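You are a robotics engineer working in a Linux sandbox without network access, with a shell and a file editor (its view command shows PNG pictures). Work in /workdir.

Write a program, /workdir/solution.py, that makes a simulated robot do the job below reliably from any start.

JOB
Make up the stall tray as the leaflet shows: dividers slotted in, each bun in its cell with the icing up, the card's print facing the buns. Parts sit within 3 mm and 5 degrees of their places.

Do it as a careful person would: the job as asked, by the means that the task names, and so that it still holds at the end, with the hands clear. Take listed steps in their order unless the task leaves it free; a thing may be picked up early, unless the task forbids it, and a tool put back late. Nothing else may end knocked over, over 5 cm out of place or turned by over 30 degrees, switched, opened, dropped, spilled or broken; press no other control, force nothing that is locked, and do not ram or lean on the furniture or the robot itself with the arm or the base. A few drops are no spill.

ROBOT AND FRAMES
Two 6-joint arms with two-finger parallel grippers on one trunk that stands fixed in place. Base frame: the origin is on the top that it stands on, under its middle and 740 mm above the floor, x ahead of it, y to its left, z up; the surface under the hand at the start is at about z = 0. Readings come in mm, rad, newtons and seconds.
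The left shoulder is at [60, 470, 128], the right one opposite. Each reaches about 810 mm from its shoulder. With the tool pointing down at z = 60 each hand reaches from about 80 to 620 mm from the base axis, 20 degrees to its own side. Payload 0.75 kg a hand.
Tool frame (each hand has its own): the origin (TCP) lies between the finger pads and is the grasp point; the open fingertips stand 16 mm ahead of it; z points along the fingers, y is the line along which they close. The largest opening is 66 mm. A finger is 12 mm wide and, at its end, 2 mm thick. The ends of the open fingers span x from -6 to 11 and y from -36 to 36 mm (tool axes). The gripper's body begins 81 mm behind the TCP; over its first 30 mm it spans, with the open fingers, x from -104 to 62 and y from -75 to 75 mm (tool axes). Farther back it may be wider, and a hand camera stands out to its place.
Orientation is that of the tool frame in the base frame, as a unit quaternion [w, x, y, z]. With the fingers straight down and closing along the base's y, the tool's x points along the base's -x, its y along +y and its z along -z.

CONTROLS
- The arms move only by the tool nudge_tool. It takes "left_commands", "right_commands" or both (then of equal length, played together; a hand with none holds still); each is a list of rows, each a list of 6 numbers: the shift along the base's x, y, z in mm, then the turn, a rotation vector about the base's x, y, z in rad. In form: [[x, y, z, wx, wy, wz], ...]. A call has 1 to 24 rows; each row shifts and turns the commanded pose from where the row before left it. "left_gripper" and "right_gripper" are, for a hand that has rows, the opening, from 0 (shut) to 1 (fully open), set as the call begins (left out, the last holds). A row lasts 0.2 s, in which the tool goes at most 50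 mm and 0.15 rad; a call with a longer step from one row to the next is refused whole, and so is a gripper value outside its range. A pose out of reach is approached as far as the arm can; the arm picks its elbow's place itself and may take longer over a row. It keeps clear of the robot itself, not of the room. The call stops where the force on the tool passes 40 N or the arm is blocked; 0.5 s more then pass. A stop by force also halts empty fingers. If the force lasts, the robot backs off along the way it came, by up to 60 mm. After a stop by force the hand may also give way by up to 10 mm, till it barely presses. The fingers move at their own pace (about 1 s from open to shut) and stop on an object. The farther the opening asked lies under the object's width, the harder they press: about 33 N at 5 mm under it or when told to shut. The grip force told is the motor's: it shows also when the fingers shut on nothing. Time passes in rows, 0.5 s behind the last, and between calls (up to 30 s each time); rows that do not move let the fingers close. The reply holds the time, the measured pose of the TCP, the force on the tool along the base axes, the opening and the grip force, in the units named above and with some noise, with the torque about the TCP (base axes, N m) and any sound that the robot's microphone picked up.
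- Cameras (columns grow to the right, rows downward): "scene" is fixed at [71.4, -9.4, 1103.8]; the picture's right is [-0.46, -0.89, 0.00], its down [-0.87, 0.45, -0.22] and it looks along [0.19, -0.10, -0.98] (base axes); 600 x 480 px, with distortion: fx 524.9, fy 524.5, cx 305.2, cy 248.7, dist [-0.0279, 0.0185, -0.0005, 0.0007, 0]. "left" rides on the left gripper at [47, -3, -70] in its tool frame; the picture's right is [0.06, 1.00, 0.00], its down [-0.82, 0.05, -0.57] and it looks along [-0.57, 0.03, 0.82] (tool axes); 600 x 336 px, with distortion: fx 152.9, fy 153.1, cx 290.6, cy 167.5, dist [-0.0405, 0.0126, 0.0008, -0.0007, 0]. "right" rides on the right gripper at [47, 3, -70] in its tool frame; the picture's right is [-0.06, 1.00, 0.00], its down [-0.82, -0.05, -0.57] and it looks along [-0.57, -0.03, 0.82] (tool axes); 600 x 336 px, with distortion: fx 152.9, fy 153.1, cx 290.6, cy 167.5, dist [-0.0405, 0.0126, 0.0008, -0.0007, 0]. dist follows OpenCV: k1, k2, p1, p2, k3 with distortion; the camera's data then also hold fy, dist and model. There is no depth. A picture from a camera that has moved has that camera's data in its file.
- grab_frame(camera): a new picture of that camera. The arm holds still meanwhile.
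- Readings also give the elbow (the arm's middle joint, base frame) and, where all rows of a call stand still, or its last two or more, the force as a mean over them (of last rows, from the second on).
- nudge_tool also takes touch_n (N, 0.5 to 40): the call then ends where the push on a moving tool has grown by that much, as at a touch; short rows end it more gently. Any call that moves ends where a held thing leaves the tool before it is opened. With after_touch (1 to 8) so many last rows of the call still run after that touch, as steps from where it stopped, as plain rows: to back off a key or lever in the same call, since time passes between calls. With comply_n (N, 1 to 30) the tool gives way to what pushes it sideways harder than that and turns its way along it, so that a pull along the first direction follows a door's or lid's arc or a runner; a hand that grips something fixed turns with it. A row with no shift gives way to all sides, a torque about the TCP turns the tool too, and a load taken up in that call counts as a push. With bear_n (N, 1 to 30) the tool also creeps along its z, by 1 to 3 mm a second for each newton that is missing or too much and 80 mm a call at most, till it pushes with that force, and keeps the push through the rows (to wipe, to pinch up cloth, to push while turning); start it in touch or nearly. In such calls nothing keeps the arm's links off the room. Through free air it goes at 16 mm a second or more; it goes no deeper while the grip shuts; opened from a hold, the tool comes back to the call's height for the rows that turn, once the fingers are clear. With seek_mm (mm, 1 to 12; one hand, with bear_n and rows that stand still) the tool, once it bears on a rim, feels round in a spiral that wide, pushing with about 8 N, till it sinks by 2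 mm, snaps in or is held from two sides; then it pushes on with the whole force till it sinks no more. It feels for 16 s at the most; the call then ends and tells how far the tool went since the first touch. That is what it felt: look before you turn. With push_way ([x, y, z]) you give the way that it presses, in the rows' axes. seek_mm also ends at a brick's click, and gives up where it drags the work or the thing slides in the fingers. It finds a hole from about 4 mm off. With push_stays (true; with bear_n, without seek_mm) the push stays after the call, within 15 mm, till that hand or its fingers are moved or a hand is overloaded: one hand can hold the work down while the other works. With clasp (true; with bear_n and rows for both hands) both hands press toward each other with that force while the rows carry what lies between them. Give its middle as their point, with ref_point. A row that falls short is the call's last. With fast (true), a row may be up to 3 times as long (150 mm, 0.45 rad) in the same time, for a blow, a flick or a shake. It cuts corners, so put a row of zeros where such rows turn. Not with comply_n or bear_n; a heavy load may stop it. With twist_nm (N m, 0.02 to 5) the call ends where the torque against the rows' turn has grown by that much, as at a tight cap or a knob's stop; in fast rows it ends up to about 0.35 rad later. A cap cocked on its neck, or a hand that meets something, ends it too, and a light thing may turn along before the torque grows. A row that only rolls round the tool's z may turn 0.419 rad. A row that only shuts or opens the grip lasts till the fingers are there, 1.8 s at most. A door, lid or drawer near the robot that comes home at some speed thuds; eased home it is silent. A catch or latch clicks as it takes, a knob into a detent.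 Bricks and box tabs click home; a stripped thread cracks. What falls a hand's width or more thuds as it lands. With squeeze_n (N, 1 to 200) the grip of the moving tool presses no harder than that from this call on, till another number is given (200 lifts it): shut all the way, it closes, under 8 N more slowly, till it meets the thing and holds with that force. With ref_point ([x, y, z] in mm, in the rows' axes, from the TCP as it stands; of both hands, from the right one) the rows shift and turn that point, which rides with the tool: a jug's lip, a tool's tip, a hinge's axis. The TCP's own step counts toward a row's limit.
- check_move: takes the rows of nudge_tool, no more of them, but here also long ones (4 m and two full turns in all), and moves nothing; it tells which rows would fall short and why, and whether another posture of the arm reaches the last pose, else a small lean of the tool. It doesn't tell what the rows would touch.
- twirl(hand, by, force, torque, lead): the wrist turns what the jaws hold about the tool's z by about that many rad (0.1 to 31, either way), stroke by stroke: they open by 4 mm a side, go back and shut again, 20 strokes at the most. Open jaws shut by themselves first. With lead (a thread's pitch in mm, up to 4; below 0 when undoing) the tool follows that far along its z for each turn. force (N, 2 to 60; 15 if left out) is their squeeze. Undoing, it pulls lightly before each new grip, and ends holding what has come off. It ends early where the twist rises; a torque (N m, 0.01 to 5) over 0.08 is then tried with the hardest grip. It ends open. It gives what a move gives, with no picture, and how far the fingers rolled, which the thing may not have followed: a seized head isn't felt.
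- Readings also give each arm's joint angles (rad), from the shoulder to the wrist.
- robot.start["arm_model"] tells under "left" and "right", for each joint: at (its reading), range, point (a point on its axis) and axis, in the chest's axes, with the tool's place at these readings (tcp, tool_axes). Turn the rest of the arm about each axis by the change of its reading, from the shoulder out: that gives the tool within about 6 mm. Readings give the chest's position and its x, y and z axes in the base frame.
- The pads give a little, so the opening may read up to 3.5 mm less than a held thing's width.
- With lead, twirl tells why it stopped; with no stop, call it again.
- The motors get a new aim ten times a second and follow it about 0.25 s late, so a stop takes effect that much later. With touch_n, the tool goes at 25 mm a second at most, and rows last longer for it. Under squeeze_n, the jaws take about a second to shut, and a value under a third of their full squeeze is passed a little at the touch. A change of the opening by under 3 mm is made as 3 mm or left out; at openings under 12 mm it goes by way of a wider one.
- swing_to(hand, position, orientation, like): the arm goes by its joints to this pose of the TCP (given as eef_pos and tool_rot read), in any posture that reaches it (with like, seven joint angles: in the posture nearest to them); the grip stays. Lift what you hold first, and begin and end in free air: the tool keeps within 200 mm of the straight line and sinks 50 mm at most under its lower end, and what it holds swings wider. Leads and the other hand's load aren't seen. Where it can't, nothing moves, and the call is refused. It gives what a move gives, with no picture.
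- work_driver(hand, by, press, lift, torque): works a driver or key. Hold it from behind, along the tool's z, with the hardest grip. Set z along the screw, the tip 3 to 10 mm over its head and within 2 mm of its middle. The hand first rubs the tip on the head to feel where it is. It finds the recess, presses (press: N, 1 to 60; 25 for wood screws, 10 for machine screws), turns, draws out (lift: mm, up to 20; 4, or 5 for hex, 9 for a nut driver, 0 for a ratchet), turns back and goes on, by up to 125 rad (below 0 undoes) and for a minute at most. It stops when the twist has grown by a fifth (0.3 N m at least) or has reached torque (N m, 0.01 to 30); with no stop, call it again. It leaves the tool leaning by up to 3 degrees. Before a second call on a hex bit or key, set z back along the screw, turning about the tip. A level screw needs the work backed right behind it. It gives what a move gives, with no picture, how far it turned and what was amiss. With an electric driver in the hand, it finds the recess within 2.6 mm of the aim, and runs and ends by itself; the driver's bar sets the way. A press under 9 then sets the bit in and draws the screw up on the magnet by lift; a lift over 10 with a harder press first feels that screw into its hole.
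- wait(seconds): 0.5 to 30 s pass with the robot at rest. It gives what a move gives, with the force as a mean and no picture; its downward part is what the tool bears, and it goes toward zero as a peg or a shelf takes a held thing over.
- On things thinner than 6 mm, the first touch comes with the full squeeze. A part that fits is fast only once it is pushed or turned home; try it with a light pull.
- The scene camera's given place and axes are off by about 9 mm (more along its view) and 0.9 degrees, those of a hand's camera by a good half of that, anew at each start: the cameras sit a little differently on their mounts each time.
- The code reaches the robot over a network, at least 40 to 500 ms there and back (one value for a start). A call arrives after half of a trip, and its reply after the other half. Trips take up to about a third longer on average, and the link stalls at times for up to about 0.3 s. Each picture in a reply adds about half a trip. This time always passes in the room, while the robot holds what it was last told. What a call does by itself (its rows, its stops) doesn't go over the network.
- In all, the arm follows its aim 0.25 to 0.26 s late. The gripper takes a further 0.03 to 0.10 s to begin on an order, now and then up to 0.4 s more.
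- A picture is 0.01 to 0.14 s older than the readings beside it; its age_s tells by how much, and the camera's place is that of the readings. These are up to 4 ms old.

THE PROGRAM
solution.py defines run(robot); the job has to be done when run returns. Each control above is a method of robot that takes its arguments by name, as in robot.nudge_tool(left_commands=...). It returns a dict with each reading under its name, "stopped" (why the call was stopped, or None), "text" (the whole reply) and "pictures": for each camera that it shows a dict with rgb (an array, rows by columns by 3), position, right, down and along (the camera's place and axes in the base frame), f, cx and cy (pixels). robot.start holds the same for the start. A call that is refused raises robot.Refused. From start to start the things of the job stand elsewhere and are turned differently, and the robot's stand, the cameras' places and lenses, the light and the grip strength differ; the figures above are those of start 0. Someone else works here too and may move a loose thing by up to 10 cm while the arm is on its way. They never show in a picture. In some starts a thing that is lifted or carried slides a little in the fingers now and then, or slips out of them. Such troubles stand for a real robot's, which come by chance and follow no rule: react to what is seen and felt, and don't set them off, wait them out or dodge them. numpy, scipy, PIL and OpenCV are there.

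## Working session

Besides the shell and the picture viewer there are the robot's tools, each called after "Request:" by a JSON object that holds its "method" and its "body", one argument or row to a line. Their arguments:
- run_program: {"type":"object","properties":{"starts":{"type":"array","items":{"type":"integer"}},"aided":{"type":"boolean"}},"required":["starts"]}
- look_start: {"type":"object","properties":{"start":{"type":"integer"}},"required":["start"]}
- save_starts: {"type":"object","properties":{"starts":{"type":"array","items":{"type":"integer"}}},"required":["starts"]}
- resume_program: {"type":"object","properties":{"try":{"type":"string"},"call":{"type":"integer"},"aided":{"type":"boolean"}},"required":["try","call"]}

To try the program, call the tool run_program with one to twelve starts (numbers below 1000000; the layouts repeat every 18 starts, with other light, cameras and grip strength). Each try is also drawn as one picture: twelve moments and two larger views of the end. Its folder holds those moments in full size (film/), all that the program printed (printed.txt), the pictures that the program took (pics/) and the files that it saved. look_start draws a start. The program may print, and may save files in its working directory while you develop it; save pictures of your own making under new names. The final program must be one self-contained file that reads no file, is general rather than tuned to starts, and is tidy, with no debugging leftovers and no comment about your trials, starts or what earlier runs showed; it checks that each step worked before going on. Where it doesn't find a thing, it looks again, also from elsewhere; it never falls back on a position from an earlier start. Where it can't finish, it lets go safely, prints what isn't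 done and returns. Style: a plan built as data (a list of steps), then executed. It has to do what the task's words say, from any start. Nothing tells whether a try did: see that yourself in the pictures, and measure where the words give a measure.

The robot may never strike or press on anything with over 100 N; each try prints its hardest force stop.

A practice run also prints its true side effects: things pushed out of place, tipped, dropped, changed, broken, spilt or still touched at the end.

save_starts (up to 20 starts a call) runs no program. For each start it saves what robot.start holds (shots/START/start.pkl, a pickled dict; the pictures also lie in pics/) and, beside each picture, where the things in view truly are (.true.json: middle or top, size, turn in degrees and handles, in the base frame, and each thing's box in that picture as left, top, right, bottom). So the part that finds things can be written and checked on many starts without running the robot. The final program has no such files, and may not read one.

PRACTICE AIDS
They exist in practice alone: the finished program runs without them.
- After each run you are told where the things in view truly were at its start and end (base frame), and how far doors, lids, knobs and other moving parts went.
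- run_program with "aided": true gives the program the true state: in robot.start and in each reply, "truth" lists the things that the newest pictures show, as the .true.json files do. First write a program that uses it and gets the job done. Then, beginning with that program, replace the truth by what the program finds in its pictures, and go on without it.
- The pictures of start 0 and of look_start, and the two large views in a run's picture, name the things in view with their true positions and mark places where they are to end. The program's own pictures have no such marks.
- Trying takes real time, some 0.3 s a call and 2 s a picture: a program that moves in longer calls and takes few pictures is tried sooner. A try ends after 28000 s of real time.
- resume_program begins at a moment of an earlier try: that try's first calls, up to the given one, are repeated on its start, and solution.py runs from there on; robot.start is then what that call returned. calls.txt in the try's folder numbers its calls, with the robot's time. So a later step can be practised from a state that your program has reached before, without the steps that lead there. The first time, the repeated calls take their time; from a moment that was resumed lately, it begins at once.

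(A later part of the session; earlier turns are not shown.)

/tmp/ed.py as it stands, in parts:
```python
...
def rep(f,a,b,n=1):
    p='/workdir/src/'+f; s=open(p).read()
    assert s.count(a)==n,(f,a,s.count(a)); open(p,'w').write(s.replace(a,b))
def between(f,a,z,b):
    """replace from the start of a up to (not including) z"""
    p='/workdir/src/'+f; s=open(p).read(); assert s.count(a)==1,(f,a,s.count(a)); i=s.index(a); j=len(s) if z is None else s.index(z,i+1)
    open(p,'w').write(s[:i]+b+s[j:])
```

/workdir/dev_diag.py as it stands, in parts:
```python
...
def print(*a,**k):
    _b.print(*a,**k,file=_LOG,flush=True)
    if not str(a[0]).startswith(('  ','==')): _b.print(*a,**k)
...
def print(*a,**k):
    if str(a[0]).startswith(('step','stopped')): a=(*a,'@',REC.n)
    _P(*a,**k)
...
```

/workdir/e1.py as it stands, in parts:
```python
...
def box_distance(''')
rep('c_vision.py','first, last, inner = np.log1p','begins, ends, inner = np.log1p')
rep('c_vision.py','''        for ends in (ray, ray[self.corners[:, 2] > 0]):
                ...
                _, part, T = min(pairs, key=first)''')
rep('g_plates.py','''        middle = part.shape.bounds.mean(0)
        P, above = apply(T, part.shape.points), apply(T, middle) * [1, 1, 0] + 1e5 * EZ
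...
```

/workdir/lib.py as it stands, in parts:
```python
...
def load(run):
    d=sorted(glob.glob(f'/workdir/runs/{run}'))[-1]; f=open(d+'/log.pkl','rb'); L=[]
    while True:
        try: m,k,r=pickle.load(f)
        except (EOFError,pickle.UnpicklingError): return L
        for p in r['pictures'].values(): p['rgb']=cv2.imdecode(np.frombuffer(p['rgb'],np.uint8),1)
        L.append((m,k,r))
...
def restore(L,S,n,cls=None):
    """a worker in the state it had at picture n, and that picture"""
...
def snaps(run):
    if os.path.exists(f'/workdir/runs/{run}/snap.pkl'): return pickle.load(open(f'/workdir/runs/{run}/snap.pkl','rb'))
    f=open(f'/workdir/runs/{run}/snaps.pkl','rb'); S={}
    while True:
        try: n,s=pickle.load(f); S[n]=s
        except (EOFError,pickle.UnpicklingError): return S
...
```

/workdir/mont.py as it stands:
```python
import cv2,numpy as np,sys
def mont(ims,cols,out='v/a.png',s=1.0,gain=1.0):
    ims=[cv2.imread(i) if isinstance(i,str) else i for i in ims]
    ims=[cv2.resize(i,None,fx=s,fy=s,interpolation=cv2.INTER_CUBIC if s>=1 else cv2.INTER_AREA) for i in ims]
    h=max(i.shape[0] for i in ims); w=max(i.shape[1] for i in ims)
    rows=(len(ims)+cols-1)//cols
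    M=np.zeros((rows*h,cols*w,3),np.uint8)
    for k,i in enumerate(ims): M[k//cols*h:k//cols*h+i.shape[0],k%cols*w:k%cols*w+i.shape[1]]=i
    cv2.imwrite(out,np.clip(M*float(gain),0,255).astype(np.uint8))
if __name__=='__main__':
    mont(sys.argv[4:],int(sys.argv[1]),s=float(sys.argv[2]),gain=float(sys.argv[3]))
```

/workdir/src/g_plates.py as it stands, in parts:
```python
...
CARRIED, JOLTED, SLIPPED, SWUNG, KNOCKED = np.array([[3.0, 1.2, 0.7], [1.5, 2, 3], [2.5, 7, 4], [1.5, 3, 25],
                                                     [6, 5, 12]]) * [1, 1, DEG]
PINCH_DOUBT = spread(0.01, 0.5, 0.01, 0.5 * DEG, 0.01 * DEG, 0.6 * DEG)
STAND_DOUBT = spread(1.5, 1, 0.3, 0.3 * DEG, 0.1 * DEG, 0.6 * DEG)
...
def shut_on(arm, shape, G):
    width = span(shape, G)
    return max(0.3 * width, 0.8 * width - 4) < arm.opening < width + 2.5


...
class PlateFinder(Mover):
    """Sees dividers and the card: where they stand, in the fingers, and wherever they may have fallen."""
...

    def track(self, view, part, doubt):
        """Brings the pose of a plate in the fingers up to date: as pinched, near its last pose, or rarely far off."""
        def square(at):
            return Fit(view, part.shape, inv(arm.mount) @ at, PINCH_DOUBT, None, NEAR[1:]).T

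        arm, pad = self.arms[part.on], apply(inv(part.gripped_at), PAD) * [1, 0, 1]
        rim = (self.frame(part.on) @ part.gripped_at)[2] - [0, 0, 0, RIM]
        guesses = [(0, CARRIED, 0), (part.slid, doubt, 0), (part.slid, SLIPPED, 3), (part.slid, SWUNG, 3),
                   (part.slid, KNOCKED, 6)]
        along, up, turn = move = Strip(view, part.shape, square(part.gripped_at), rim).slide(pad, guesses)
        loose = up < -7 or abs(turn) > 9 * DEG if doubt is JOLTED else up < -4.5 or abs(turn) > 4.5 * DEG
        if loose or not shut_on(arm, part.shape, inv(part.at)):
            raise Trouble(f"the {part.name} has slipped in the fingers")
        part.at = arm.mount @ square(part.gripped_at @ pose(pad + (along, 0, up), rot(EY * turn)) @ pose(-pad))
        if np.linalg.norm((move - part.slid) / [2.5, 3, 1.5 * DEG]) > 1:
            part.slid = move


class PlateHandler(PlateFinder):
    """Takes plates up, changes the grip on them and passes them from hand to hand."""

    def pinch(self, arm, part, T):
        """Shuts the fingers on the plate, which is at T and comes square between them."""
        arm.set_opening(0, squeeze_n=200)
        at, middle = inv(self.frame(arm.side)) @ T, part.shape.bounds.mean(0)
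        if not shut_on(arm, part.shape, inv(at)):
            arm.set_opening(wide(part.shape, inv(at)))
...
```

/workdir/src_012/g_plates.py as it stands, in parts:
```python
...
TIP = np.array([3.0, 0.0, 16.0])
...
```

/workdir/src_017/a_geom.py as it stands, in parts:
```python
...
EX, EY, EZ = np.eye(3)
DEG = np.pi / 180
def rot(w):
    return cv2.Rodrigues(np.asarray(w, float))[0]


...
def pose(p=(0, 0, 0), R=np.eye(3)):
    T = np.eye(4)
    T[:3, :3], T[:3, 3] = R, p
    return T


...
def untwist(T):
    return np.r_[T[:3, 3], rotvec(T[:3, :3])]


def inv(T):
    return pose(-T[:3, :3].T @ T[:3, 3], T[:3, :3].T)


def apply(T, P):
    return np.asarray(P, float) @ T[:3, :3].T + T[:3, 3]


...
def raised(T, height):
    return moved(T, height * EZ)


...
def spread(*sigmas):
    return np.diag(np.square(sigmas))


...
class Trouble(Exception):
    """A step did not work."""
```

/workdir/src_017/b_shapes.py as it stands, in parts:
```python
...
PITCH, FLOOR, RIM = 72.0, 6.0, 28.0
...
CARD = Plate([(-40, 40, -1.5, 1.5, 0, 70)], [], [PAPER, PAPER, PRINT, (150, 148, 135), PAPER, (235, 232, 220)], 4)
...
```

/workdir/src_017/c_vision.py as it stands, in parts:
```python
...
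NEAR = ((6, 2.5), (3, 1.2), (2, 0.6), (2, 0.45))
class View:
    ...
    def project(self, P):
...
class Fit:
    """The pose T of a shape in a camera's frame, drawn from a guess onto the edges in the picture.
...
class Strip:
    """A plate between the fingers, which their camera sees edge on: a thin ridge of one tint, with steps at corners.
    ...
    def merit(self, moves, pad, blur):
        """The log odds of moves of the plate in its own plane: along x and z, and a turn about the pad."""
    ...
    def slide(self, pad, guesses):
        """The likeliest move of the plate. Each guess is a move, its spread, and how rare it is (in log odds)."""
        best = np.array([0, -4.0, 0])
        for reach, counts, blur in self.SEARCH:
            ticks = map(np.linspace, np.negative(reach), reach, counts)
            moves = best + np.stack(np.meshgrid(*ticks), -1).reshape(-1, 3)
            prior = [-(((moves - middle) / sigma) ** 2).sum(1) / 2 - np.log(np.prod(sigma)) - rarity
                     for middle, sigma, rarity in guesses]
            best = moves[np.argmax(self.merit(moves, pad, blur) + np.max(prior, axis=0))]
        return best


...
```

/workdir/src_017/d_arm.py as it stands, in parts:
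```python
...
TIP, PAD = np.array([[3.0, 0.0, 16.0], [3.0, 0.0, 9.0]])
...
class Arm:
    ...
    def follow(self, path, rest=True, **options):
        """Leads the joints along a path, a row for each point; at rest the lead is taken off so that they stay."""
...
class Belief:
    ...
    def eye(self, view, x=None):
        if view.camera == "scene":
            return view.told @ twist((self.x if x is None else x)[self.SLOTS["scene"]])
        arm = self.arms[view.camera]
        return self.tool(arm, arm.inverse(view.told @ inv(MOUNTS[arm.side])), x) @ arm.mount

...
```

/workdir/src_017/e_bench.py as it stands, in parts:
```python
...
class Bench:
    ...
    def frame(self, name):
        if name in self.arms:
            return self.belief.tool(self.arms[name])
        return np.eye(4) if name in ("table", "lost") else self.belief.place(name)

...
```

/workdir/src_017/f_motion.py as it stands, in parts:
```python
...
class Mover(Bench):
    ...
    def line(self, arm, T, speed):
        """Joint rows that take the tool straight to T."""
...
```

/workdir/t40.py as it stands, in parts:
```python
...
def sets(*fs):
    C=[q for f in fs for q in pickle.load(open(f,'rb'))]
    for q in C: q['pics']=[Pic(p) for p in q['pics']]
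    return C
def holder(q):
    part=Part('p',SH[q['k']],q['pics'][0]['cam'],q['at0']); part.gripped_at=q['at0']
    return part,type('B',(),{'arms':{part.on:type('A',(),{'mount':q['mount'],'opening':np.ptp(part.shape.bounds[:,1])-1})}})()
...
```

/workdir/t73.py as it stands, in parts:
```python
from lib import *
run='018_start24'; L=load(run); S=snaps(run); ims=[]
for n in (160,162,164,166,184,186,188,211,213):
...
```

View /workdir/v/a.png

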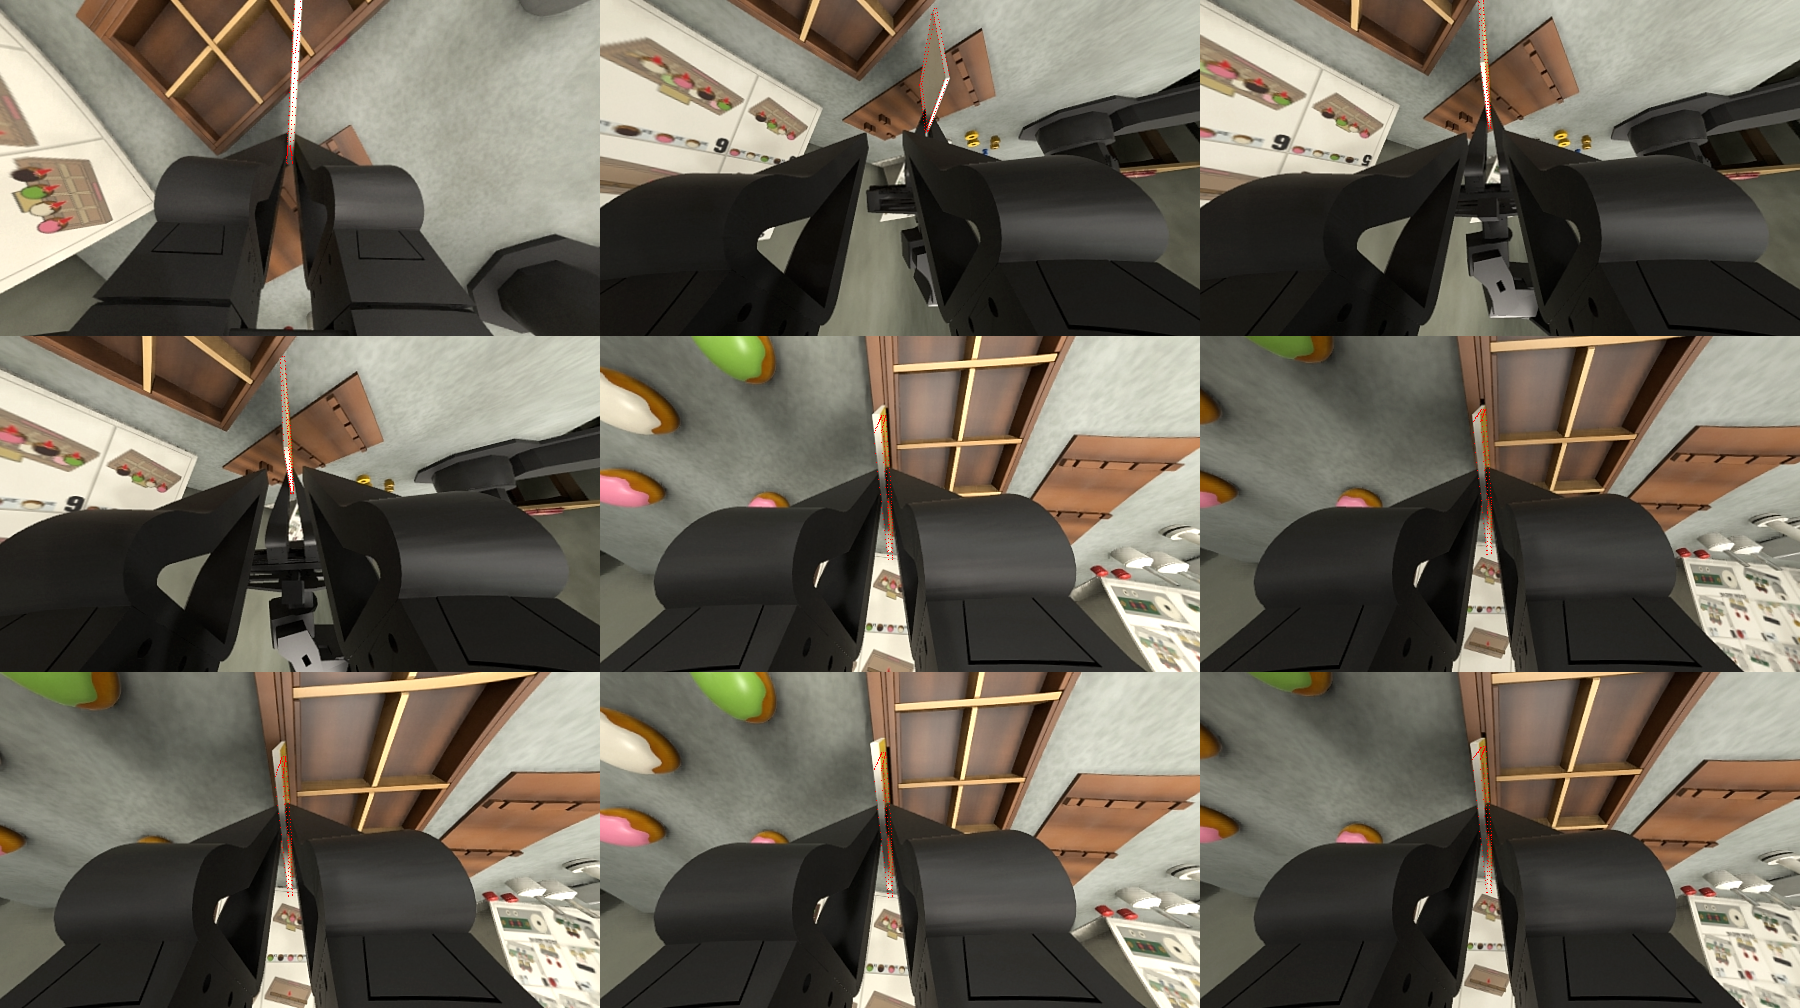

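```bash
cd /workdir && cat t61.py | head -50; cat > t74.py <<'EOF'
from lib import *
import matplotlib; matplotlib.use('Agg'); import matplotlib.pyplot as plt
run='018_start24'; L=load(run); S=snaps(run); ns=(184,186,211,230,260,308)
fig,ax=plt.subplots(2,len(ns),figsize=(18,11))
for k,n in enumerate(ns):
    b,v=restore(L,S,n); p=b.parts[1]; arm=b.arms[p.on]
    T=Fit(v,CARD,inv(arm.mount)@p.gripped_at,PINCH_DOUBT,None,NEAR[1:]).T
    rim=(b.frame(p.on)@p.gripped_at)[2]-[0,0,0,RIM]; s=Strip(v,CARD,T,rim)
    ax[0,k].imshow(np.clip(v.image/255*1.1,0,1),interpolation='bicubic'); ax[0,k].set_xlim(255,315); ax[0,k].set_ylim(170,30)
    uv=v.project(apply(T,s.corners)); ax[0,k].plot(*uv.T,'r+'); ax[0,k].set_title(n)
    r=s.RAYS/DEG; ax[1,k].plot(np.gradient(s.area)*20,r,'k'); 
    for m,c in zip(s.marks,'gbr'): ax[1,k].plot(m/30,r,c)
    ax[1,k].plot(-np.gradient(s.breaks)/3,r,'m')
    for c in s.corners: ax[1,k].axhline(np.degrees(np.arctan2(c[0]-s.eye[0],s.eye[2]-c[2])),color='r',ls=':')
    print(n,s.eye,s.corners.tolist()); ax[1,k].set_ylim(60,-10) if s.eye[0]<0 else ax[1,k].set_ylim(-60,10)
plt.tight_layout(); plt.savefig('v/a.png',dpi=90)
EOF
python3 t74.py
```

```text
from t40 import *
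def ev(C,verbose=True,shift=0,most=9):
    E=[]; al=[]
    for i,q in enumerate(C):
        part,me=holder(q); o=[]
        if handed(q): continue
        part.at=part.gripped_at=q['at0']@pose(shift*EX); part.slack=8 if shift or q.get('wide') else 2.5
        for p in [p for p in q["pics"] if p["caller"] not in("take_plate","lift_plate")][:most]:
            me.frame=lambda name:p['H']
            try: PlateFinder.track(me,p['v'],part,JOLTED if p['jolt'] else CARRIED)
            except Trouble:
                tb=np.degrees(np.arccos(min(q['at0'][:3,2]@p['up'],1))); al.append('%s/%d(%.0f/%s)'%(q['run'][1:].replace('_start',':'),p['n'],tb,p['tilt'])); break
            tilt=np.degrees(np.arccos(min(part.at[:3,2]@p['up'],1))); dt=tilt-p['tilt'] if p['tilt'] is not None else 0
            e=np.zeros(3) if p['true'] is None else apply(inv(part.at),p['true'])-part.shape.bounds.mean(0)
            if p['true'] is not None: E.append((q['k']==1,e[0],e[2],dt))
            if max(abs(e[0]),abs(e[2]))>2.7 or abs(dt)>3: o.append('%d%s(%.0f,%.0f,%.0f/%s)'%(p['n'],'J'*p['jolt'],e[0],e[2],tilt,p['tilt']))
        if o and verbose: print(q['run'][1:].replace('_start',':'),'LCSSS'[q['k']],part.on[0],*o)
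    E=np.array(E)
    for k in (0,1): print('card' if k else 'div',(E[:,0]==k).sum(),np.percentile(np.abs(E[E[:,0]==k,1:]),[75,95],0).ravel(),end=' ')
    print('\nalarms',*al)
def swing(C,angles=(-25,-12,12,25)):
    for a in angles:
        hit={0:[],1:[],2:[]}
        for q in C:
            if handed(q): continue
            for p in [p for p in q["pics"] if p["caller"]=='lower'][1:2]:
                part,me=holder(q); way=np.sign(inv(q['at0'])[0,3]); pad=apply(inv(q['at0']),PAD)*[1,0,1]; me.frame=lambda name:p['H']; part.slack=2.5
                part.at=part.gripped_at=q['at0']@pose(pad,rot(EY*way*a*DEG))@pose(-pad)
                try: PlateFinder.track(me,p['v'],part,CARRIED); hit[min(q['k'],2)].append(0)
                except Trouble: hit[min(q['k'],2)].append(1)
        print(a,*['%d/%d'%(sum(h),len(h)) for k,h in hit.items()],end=' | ')
    print()
def allsets(fs=('pl2.pkl','pl3.pkl','pl4.pkl')):
    C=sets(*fs)
    for q in C: q['wide']=q['pics'][0]['cam']=='right'
    return C
if __name__=='__main__':
    C=allsets(); t=time.time()
    if 'e' in sys.argv[1]: ev(C,'v' in sys.argv[1])
    if 's' in sys.argv[1]: swing(C)
    if 'w' in sys.argv[1]: ev(C,'v' in sys.argv[1],5,2); ev(C,'v' in sys.argv[1],-5,2)
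    print('%.0fs'%(time.time()-t))Traceback (most recent call last):
  File "/workdir/t74.py", line 2, in <module>
    import matplotlib; matplotlib.use('Agg'); import matplotlib.pyplot as plt
    ^^^^^^^^^^^^^^^^^
ModuleNotFoundError: No module named 'matplotlib'
```

View /workdir/v/a.png

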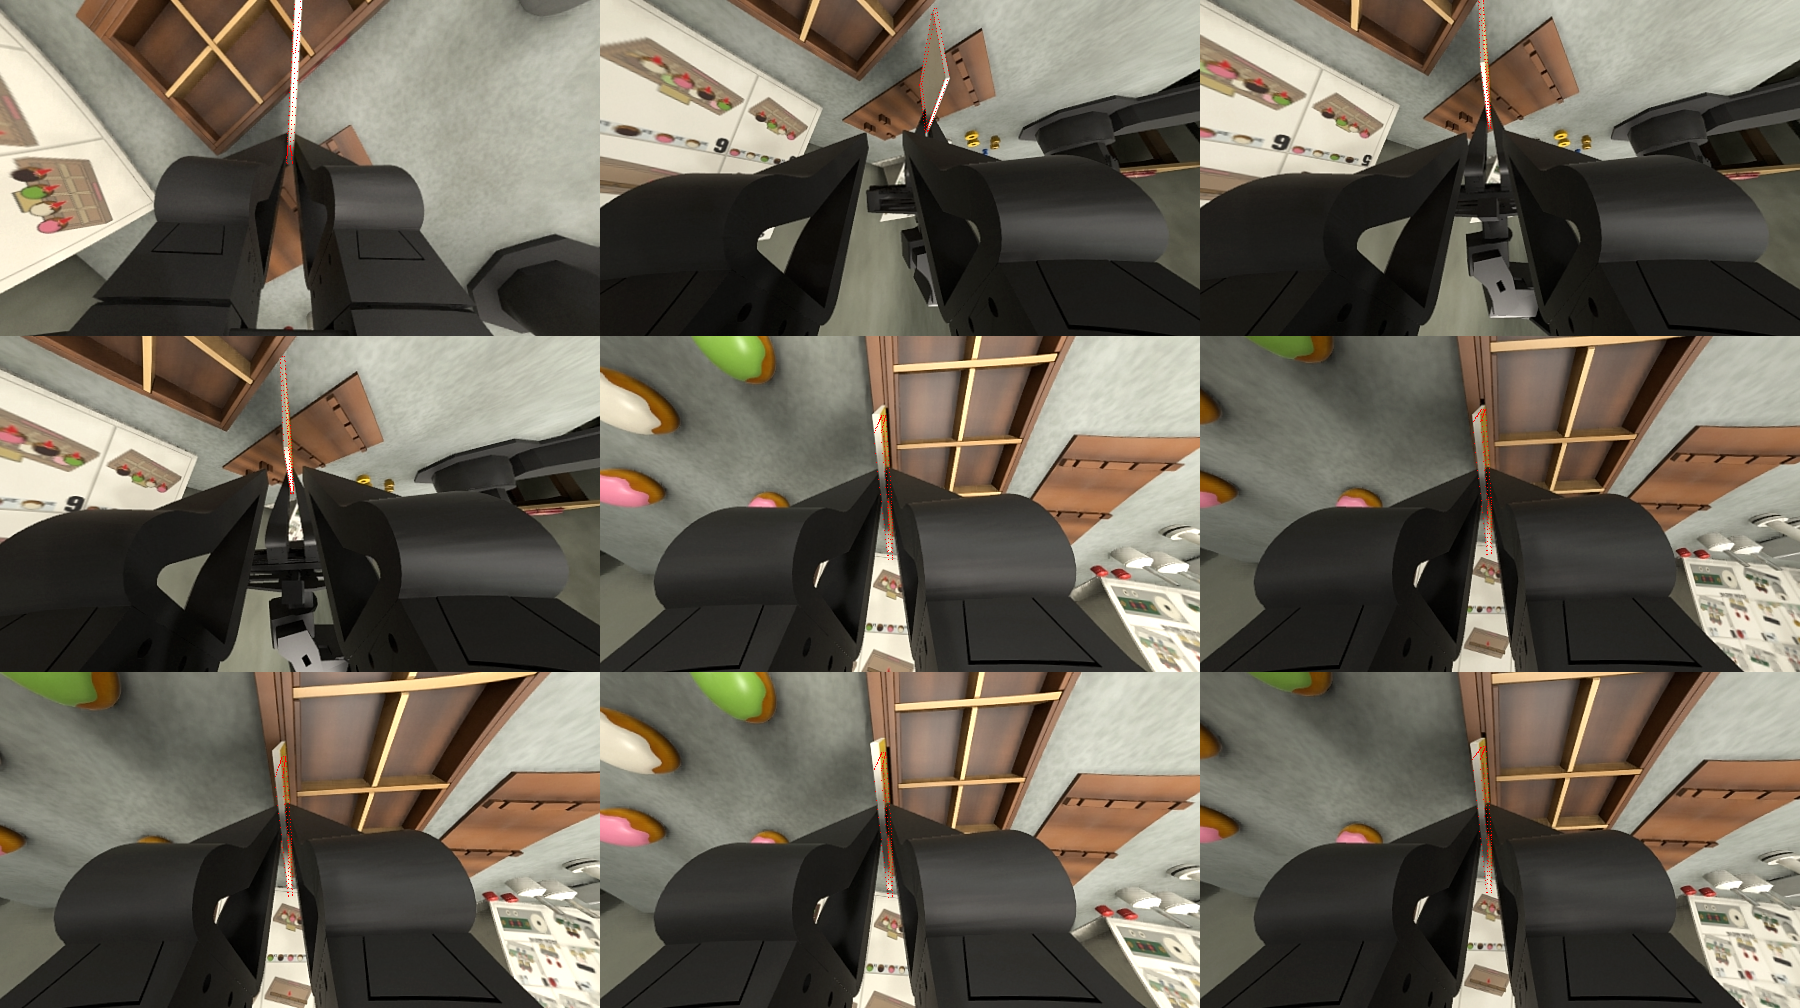

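```bash
cd /workdir && cat > t74.py <<'EOF'
from lib import *
run='018_start24'; L=load(run); S=snaps(run); ns=(184,186,211,260,308); ims=[]
for k,n in enumerate(ns):
    b,v=restore(L,S,n); p=b.parts[1]; arm=b.arms[p.on]; T0=inv(arm.mount)@p.gripped_at
    T=Fit(v,CARD,T0,PINCH_DOUBT,None,NEAR[1:]).T
    rim=(b.frame(p.on)@p.gripped_at)[2]-[0,0,0,RIM]; s=Strip(v,CARD,T,rim)
    im=cv2.resize(np.clip(v.image[40:160,265:305,::-1]*1.1,0,255).astype(np.uint8),None,fx=6,fy=6,interpolation=cv2.INTER_CUBIC)
    for X,c in((T0,(255,0,0)),(T,(0,0,255))):
      for a,e in CARD.edges:
        q=((v.project(apply(X,np.array([a,e])))-[265,40]+.5)*6).astype(int); cv2.line(im,tuple(map(int,q[0])),tuple(map(int,q[1])),c,1) if X is T else [cv2.circle(im,tuple(map(int,w)),2,c,-1) for w in q]
    print(n,s.eye,untwist(inv(T0)@T)*[1,1,1,57,57,57],inv(T)[:3,3]); ims.append(im)
mont(ims,5)
EOF
python3 t74.py
```

```text
184 [ 51.57  -0.   132.96] [-0.    0.32 -0.    0.15 -0.   -0.49] [ 51.57  -5.34 132.96]
186 [ 51.53  -0.   132.99] [-0.    0.4   0.    0.41 -0.   -0.08] [ 51.53  -5.2  132.99]
211 [ 51.8   -0.   132.04] [-0.    0.1  -0.   -0.17 -0.   -0.46] [ 51.8   -5.88 132.04]
260 [ 51.55  -0.   130.46] [ 0.    0.62 -0.    0.26  0.   -0.41] [ 51.55  -5.47 130.46]
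308 [ 51.41  -0.   132.85] [-0.    0.34  0.    0.08 -0.   -0.36] [ 51.41  -5.64 132.85]
```

View /workdir/v/a.png

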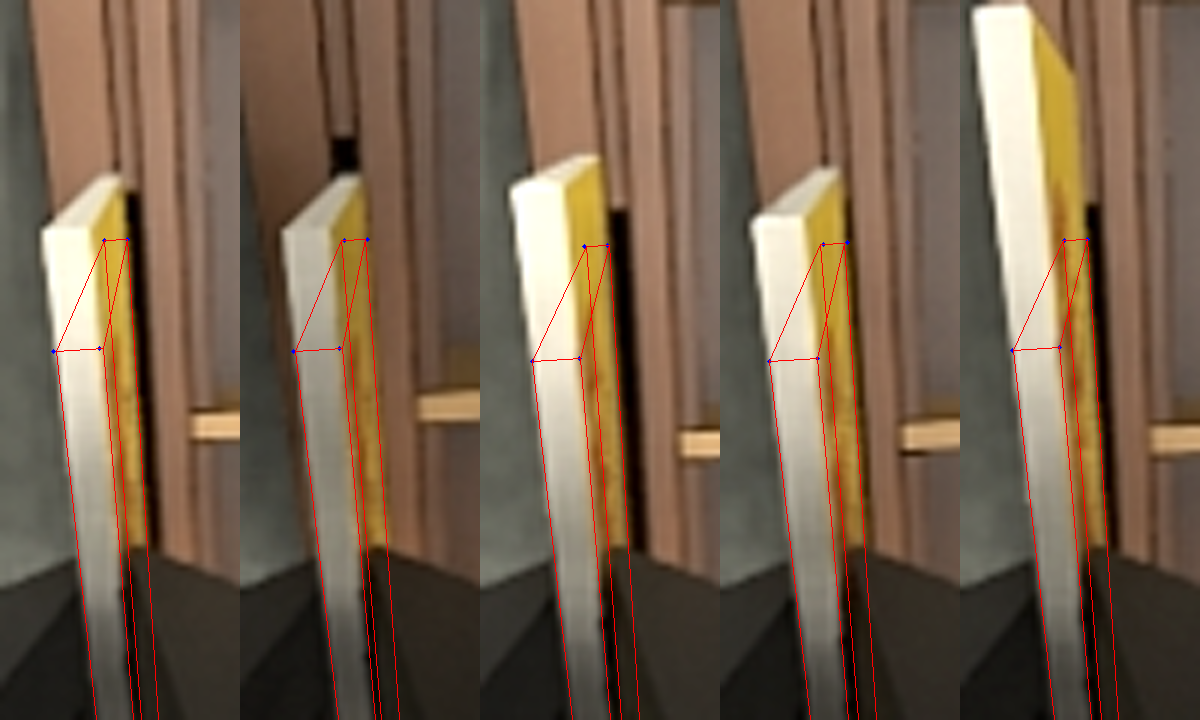

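```bash
cd /workdir && cat t40.py | head -40; cat plateset.py | head -40
```

```text
from lib import *
SH=[LONG,CARD,SHORT,SHORT,SHORT]
class Pic(dict):
    def __missing__(p,k):
        v=View(p['cam'],dict(p['pic'],rgb=cv2.imdecode(p['pic']['rgb'],1))); v.free=np.unpackbits(p['free']).reshape(v.free.shape); return v
def sets(*fs):
    C=[q for f in fs for q in pickle.load(open(f,'rb'))]
    for q in C: q['pics']=[Pic(p) for p in q['pics']]
    return C
def holder(q):
    part=Part('p',SH[q['k']],q['pics'][0]['cam'],q['at0']); part.gripped_at=q['at0']
    return part,type('B',(),{'arms':{part.on:type('A',(),{'mount':q['mount'],'opening':np.ptp(part.shape.bounds[:,1])-1})}})()
def handed(q): return q['pics'][0]['caller']=='hand_over'
def ev(C,most=7,verbose=True):
    E=[]; sw=0
    for i,q in enumerate(C):
        part,me=holder(q); o=[]
        if handed(q): continue
        for p in [p for p in q["pics"] if p["caller"] not in("take_plate","lift_plate")][:most]:
            try: PlateHandler.track(me,p['v'],part,JOLTED if p['jolt'] else CARRIED)
            except Trouble: o.append('%d SWUNG/%s'%(p['n'],p['tilt'])); sw+=1; continue
            tilt=np.degrees(np.arccos(min(part.at[:3,2]@p['up'],1))); dt=tilt-p['tilt'] if p['tilt'] is not None else 0
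            e=np.zeros(3) if p['true'] is None else apply(inv(part.at),p['true'])-part.shape.bounds.mean(0)
            if p['true'] is not None: E.append((q['k']==1,e[0],e[2],dt))
            if max(abs(e[0]),abs(e[2]))>2.2 or abs(dt)>2.5: o.append('%d%s(%.0f,%.0f,%.0f/%s)'%(p['n'],'J'*p['jolt'],e[0],e[2],tilt,p['tilt']))
        if o and verbose: print(q['run'][1:].replace('_start',':'),'LCSSS'[q['k']],part.on[0],'lean %.0f'%np.degrees(np.arccos(-q['at0'][2,2])),*o)
    E=np.array(E)
    for k in (0,1): print('card' if k else 'div',(E[:,0]==k).sum(),np.percentile(np.abs(E[E[:,0]==k,1:]),[75,95],0).ravel(),'mean',E[E[:,0]==k,1:].mean(0),end=' ')
    print('swung',sw)
def swing(C):
    """belief turned back by a: the plate seems to have swung by a"""
    for a in (-25,-15,15,25):
        hit={0:[],1:[],2:[]}
        for q in C:
            if handed(q): continue
            for p in q['pics'][:2]:
                part,me=holder(q); way=np.sign(inv(q['at0'])[0,3]); pad=apply(inv(q['at0']),TIP-7*EZ)*[1,0,1]
                part.at=part.gripped_at=q['at0']@pose(pad,rot(EY*way*a*DEG))@pose(-pad)
                try: PlateHandler.track(me,p['v'],part,CARRIED); hit[min(q['k'],2)].append(0)
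                except Trouble: hit[min(q['k'],2)].append(1)
"""plateset.py OUT RUN... : sequences of pictures of held plates with their true middle in the tool frame"""
from lib import *
out=[]
for run in sys.argv[2:]:
  L=load(run); S=snaps(run); seq={}
  for n in sorted(S):
    s=S[n]
    for key in list(seq):
        if s['parts'][key[0]][1]!=key[1] or s['caller'] in('regrip','lift_plate') or any(L[i][1].get(key[1]+'_gripper')==0 for i in range(seq[key]['pics'][-1]['n'],n)): del seq[key]
    if s['cam']=='scene' or s['caller'] not in('take_plate','lift_plate','hand_over','lower','carry'): continue
    b,v=restore(L,S,n); parts=b.on(v.camera)
    if not parts: continue
    part=parts[0]; key=(b.parts.index(part),v.camera); arm=b.arms[v.camera]
    if key not in seq: seq[key]=dict(run=run,k=key[0],at0=part.gripped_at,mount=arm.mount,pics=[]); out.append(seq[key])
    true=None; tr=[t for t in s['truth'] if 'tray' in t['name']]; H=b.frame(v.camera); mid=apply(H@part.at,part.shape.bounds.mean(0))
    ts=[t for t in s['truth'] if part.name in t['name'] and 'stand' not in t['name']]
    t=min(ts,key=lambda t:np.linalg.norm(t['centre']-mid)) if ts else None
    if tr and t and s['caller']=='lower':
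        T=b.sight(v,'tray')
        if T is not None: true=apply(inv(b.frame(v.camera))@T@inv(flat(*tr[0]['centre'][:2],0,tr[0]['yaw']*DEG)@flat(0,-8.1)),t['centre'])
    pic=dict(L[n][2]['pictures'][v.camera]); pic['rgb']=cv2.imencode('.png',pic['rgb'])[1]
    prev=seq[key]['pics']
    seq[key]['pics'].append(dict(n=n,cam=v.camera,pic=pic,free=np.packbits(v.free),true=true,tilt=t and t['tilt'],up=b.frame(v.camera)[2,:3],H=H,at=part.at,caller=s['caller'],
        jolt=bool(prev) and prev[-1]['caller']=='lower' and (n-prev[-1]['n']>2 or prev[-1]['jolt']) or (not prev and s['caller']=='hand_over')))
pickle.dump(out,open(sys.argv[1],'wb')); print(len(out),sum(len(q['pics']) for q in out))
```

```bash
cd /workdir && python3 plateset.py pl5.pkl 018_start24 && python3 plateset.py pl6.pkl 018_start26 018_start27 018_start28 && cat > e2.py <<'EOF'
from ed import *
rep('c_vision.py','''        """The likeliest move of the plate. Each guess is a move, its spread, and how rare it is (in log odds)."""
        best = np.array([0, -4.0, 0])
        for reach, counts, blur in self.SEARCH:
''','''        """The likeliest move of the plate and its log odds. Each guess is a move, its spread, and how rare it is."""
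        best = np.array([0, -4.0, 0])
        for reach, counts, blur in self.SEARCH:
''')
rep('c_vision.py','''            best = moves[np.argmax(self.merit(moves, pad, blur) + np.max(prior, axis=0))]
        return best
''','''            odds = self.merit(moves, pad, blur) + np.max(prior, axis=0)
            best = moves[odds.argmax()]
        return best, odds.max()
''')
between('g_plates.py','    def track(self, view, part, doubt):','class PlateHandler','''    def follow(self, view, part, at, guesses):
        """The log odds, the move and the new pose of a plate in the fingers that has moved from the pose at."""
        def square(at):
            return Fit(view, part.shape, inv(arm.mount) @ at, PINCH_DOUBT, None, NEAR[1:]).T

        arm, pad = self.arms[part.on], apply(inv(at), PAD) * [1, 0, 1]
        rim = (self.frame(part.on) @ at)[2] - [0, 0, 0, RIM]
        move, odds = Strip(view, part.shape, square(at), rim).slide(pad, guesses)
        return odds, move, arm.mount @ square(at @ pose(pad + move[[0, 2, 1]] * [1, 0, 1], rot(EY * move[2])) @ pose(-pad))

    def gauge(self, view, part):
        """Finds how far along its length a plate that was pinched on the table is off; gives that."""
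        options = []
        for shift in range(-16, 17, 4):
            odds, move, _ = self.follow(view, part, part.at @ pose(shift * EX), [(0, STOOD, 0)])
            options.append((odds - (shift / 8) ** 2 / 2, shift + move[0]))
        return max(options)[1]

    def track(self, view, part, doubt):
        """Brings the pose of a plate in the fingers up to date: as pinched, near its last pose, or rarely far off."""
        guesses = [(0, CARRIED, 0), (part.slid, doubt, 0), (part.slid, SLIPPED, 3), (part.slid, SWUNG, 3),
                   (part.slid, KNOCKED, 6)]
        _, move, at = self.follow(view, part, part.gripped_at, guesses)
        _, up, turn = move
        loose = up < -7 or abs(turn) > 9 * DEG if doubt is JOLTED else up < -4.5 or abs(turn) > 4.5 * DEG
        if loose or not shut_on(self.arms[part.on], part.shape, inv(part.at)):
            raise Trouble(f"the {part.name} has slipped in the fingers")
        part.at = at
        if np.linalg.norm((move - part.slid) / [2.5, 3, 1.5 * DEG]) > 1:
            part.slid = move


''')
rep('g_plates.py','PINCH_DOUBT = spread(','STOOD = np.array([2.0, 1.2, 0.7 * DEG])\nPINCH_DOUBT = spread(')
EOF
python3 e2.py && cat > t75.py <<'EOF'
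from t40 import *
C=sets(*sys.argv[1].split(',')); rng=np.random.default_rng(0); E={}
for q in C:
    ps=[p for p in q['pics'] if p['caller'] in('lower','hand_over')][:1]
    for p in ps:
        if p['caller']=='lower' and p['true'] is None: continue
        part,me=holder(q); me.frame=lambda name:raised(p['H'],-100*0); me.follow=lambda *a:PlateFinder.follow(me,*a)
        e0=0 if p['true'] is None else (apply(inv(q['at0']),p['true'])-part.shape.bounds.mean(0))[0]
        if p['tilt'] and p['tilt']>3: continue
        o=[]
        for s in (0,-10,10) if abs(e0)<4 else (0,):
            part.at=q['at0']@pose(-s*EX); g=PlateFinder.gauge(me,p['v'],part); o.append(g-s-e0); E.setdefault((min(q['k'],2),p['caller'],abs(s)),[]).append(abs(o[-1]))
        if max(np.abs(o))>2.5: print(q['run'],p['n'],'LCSSS'[q['k']],p['caller'],'grip %.0f'%apply(inv(q['at0']),TIP)[0],'%.1f'%e0,np.round(o,1),flush=True)
for k in sorted(E): print(k,len(E[k]),np.percentile(E[k],[50,80,100]).round(1))
EOF
time python3 t75.py pl5.pkl,pl6.pkl > o1.txt & time python3 t75.py pl4.pkl > o2.txt; wait; cat o1.txt o2.txt
```

```text
13 45
22 108
018_start27 21 L lower grip 41 -0.1 [  0.6   0.9 -15.8]
018_start28 104 S lower grip 29 -0.6 [-4.1 -3.9 -3.9]
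018_start28 152 S lower grip 30 3.8 [-1.7 -1.6 -3.8]
(0, 'hand_over', 0) 1 [0. 0. 0.]
(0, 'hand_over', 10) 2 [0.1 0.1 0.1]
(0, 'lower', 0) 5 [0.8 1.3 1.4]
(0, 'lower', 10) 10 [ 1.   1.3 15.8]
(1, 'hand_over', 0) 2 [0.3 0.5 0.6]
(1, 'hand_over', 10) 4 [0.6 0.8 0.8]
(1, 'lower', 0) 10 [1.4 1.6 2.3]
(1, 'lower', 10) 4 [0.9 1.6 1.6]
(2, 'hand_over', 0) 2 [0. 0. 0.]
(2, 'hand_over', 10) 4 [0.8 1.1 1.2]
(2, 'lower', 0) 13 [1.  1.2 4.1]
(2, 'lower', 10) 24 [0.9 1.2 3.9]
(0, 'hand_over', 0) 1 [0.6 0.6 0.6]
(0, 'hand_over', 10) 2 [0.3 0.4 0.5]
(0, 'lower', 0) 8 [0.4 0.9 1. ]
(0, 'lower', 10) 16 [0.4 0.9 0.9]
(1, 'hand_over', 0) 1 [0.4 0.4 0.4]
(1, 'hand_over', 10) 2 [0.4 0.5 0.6]
(1, 'lower', 0) 11 [0.6 1.7 2. ]
(1, 'lower', 10) 16 [0.6 1.2 1.9]
(2, 'lower', 0) 27 [0.5 1.1 1.5]
(2, 'lower', 10) 54 [0.5 1.1 1.8]
real	0m41.779s
user	0m36.670s
sys	0m4.644s

real	1m17.960s
user	1m43.917s
sys	0m15.050s
```

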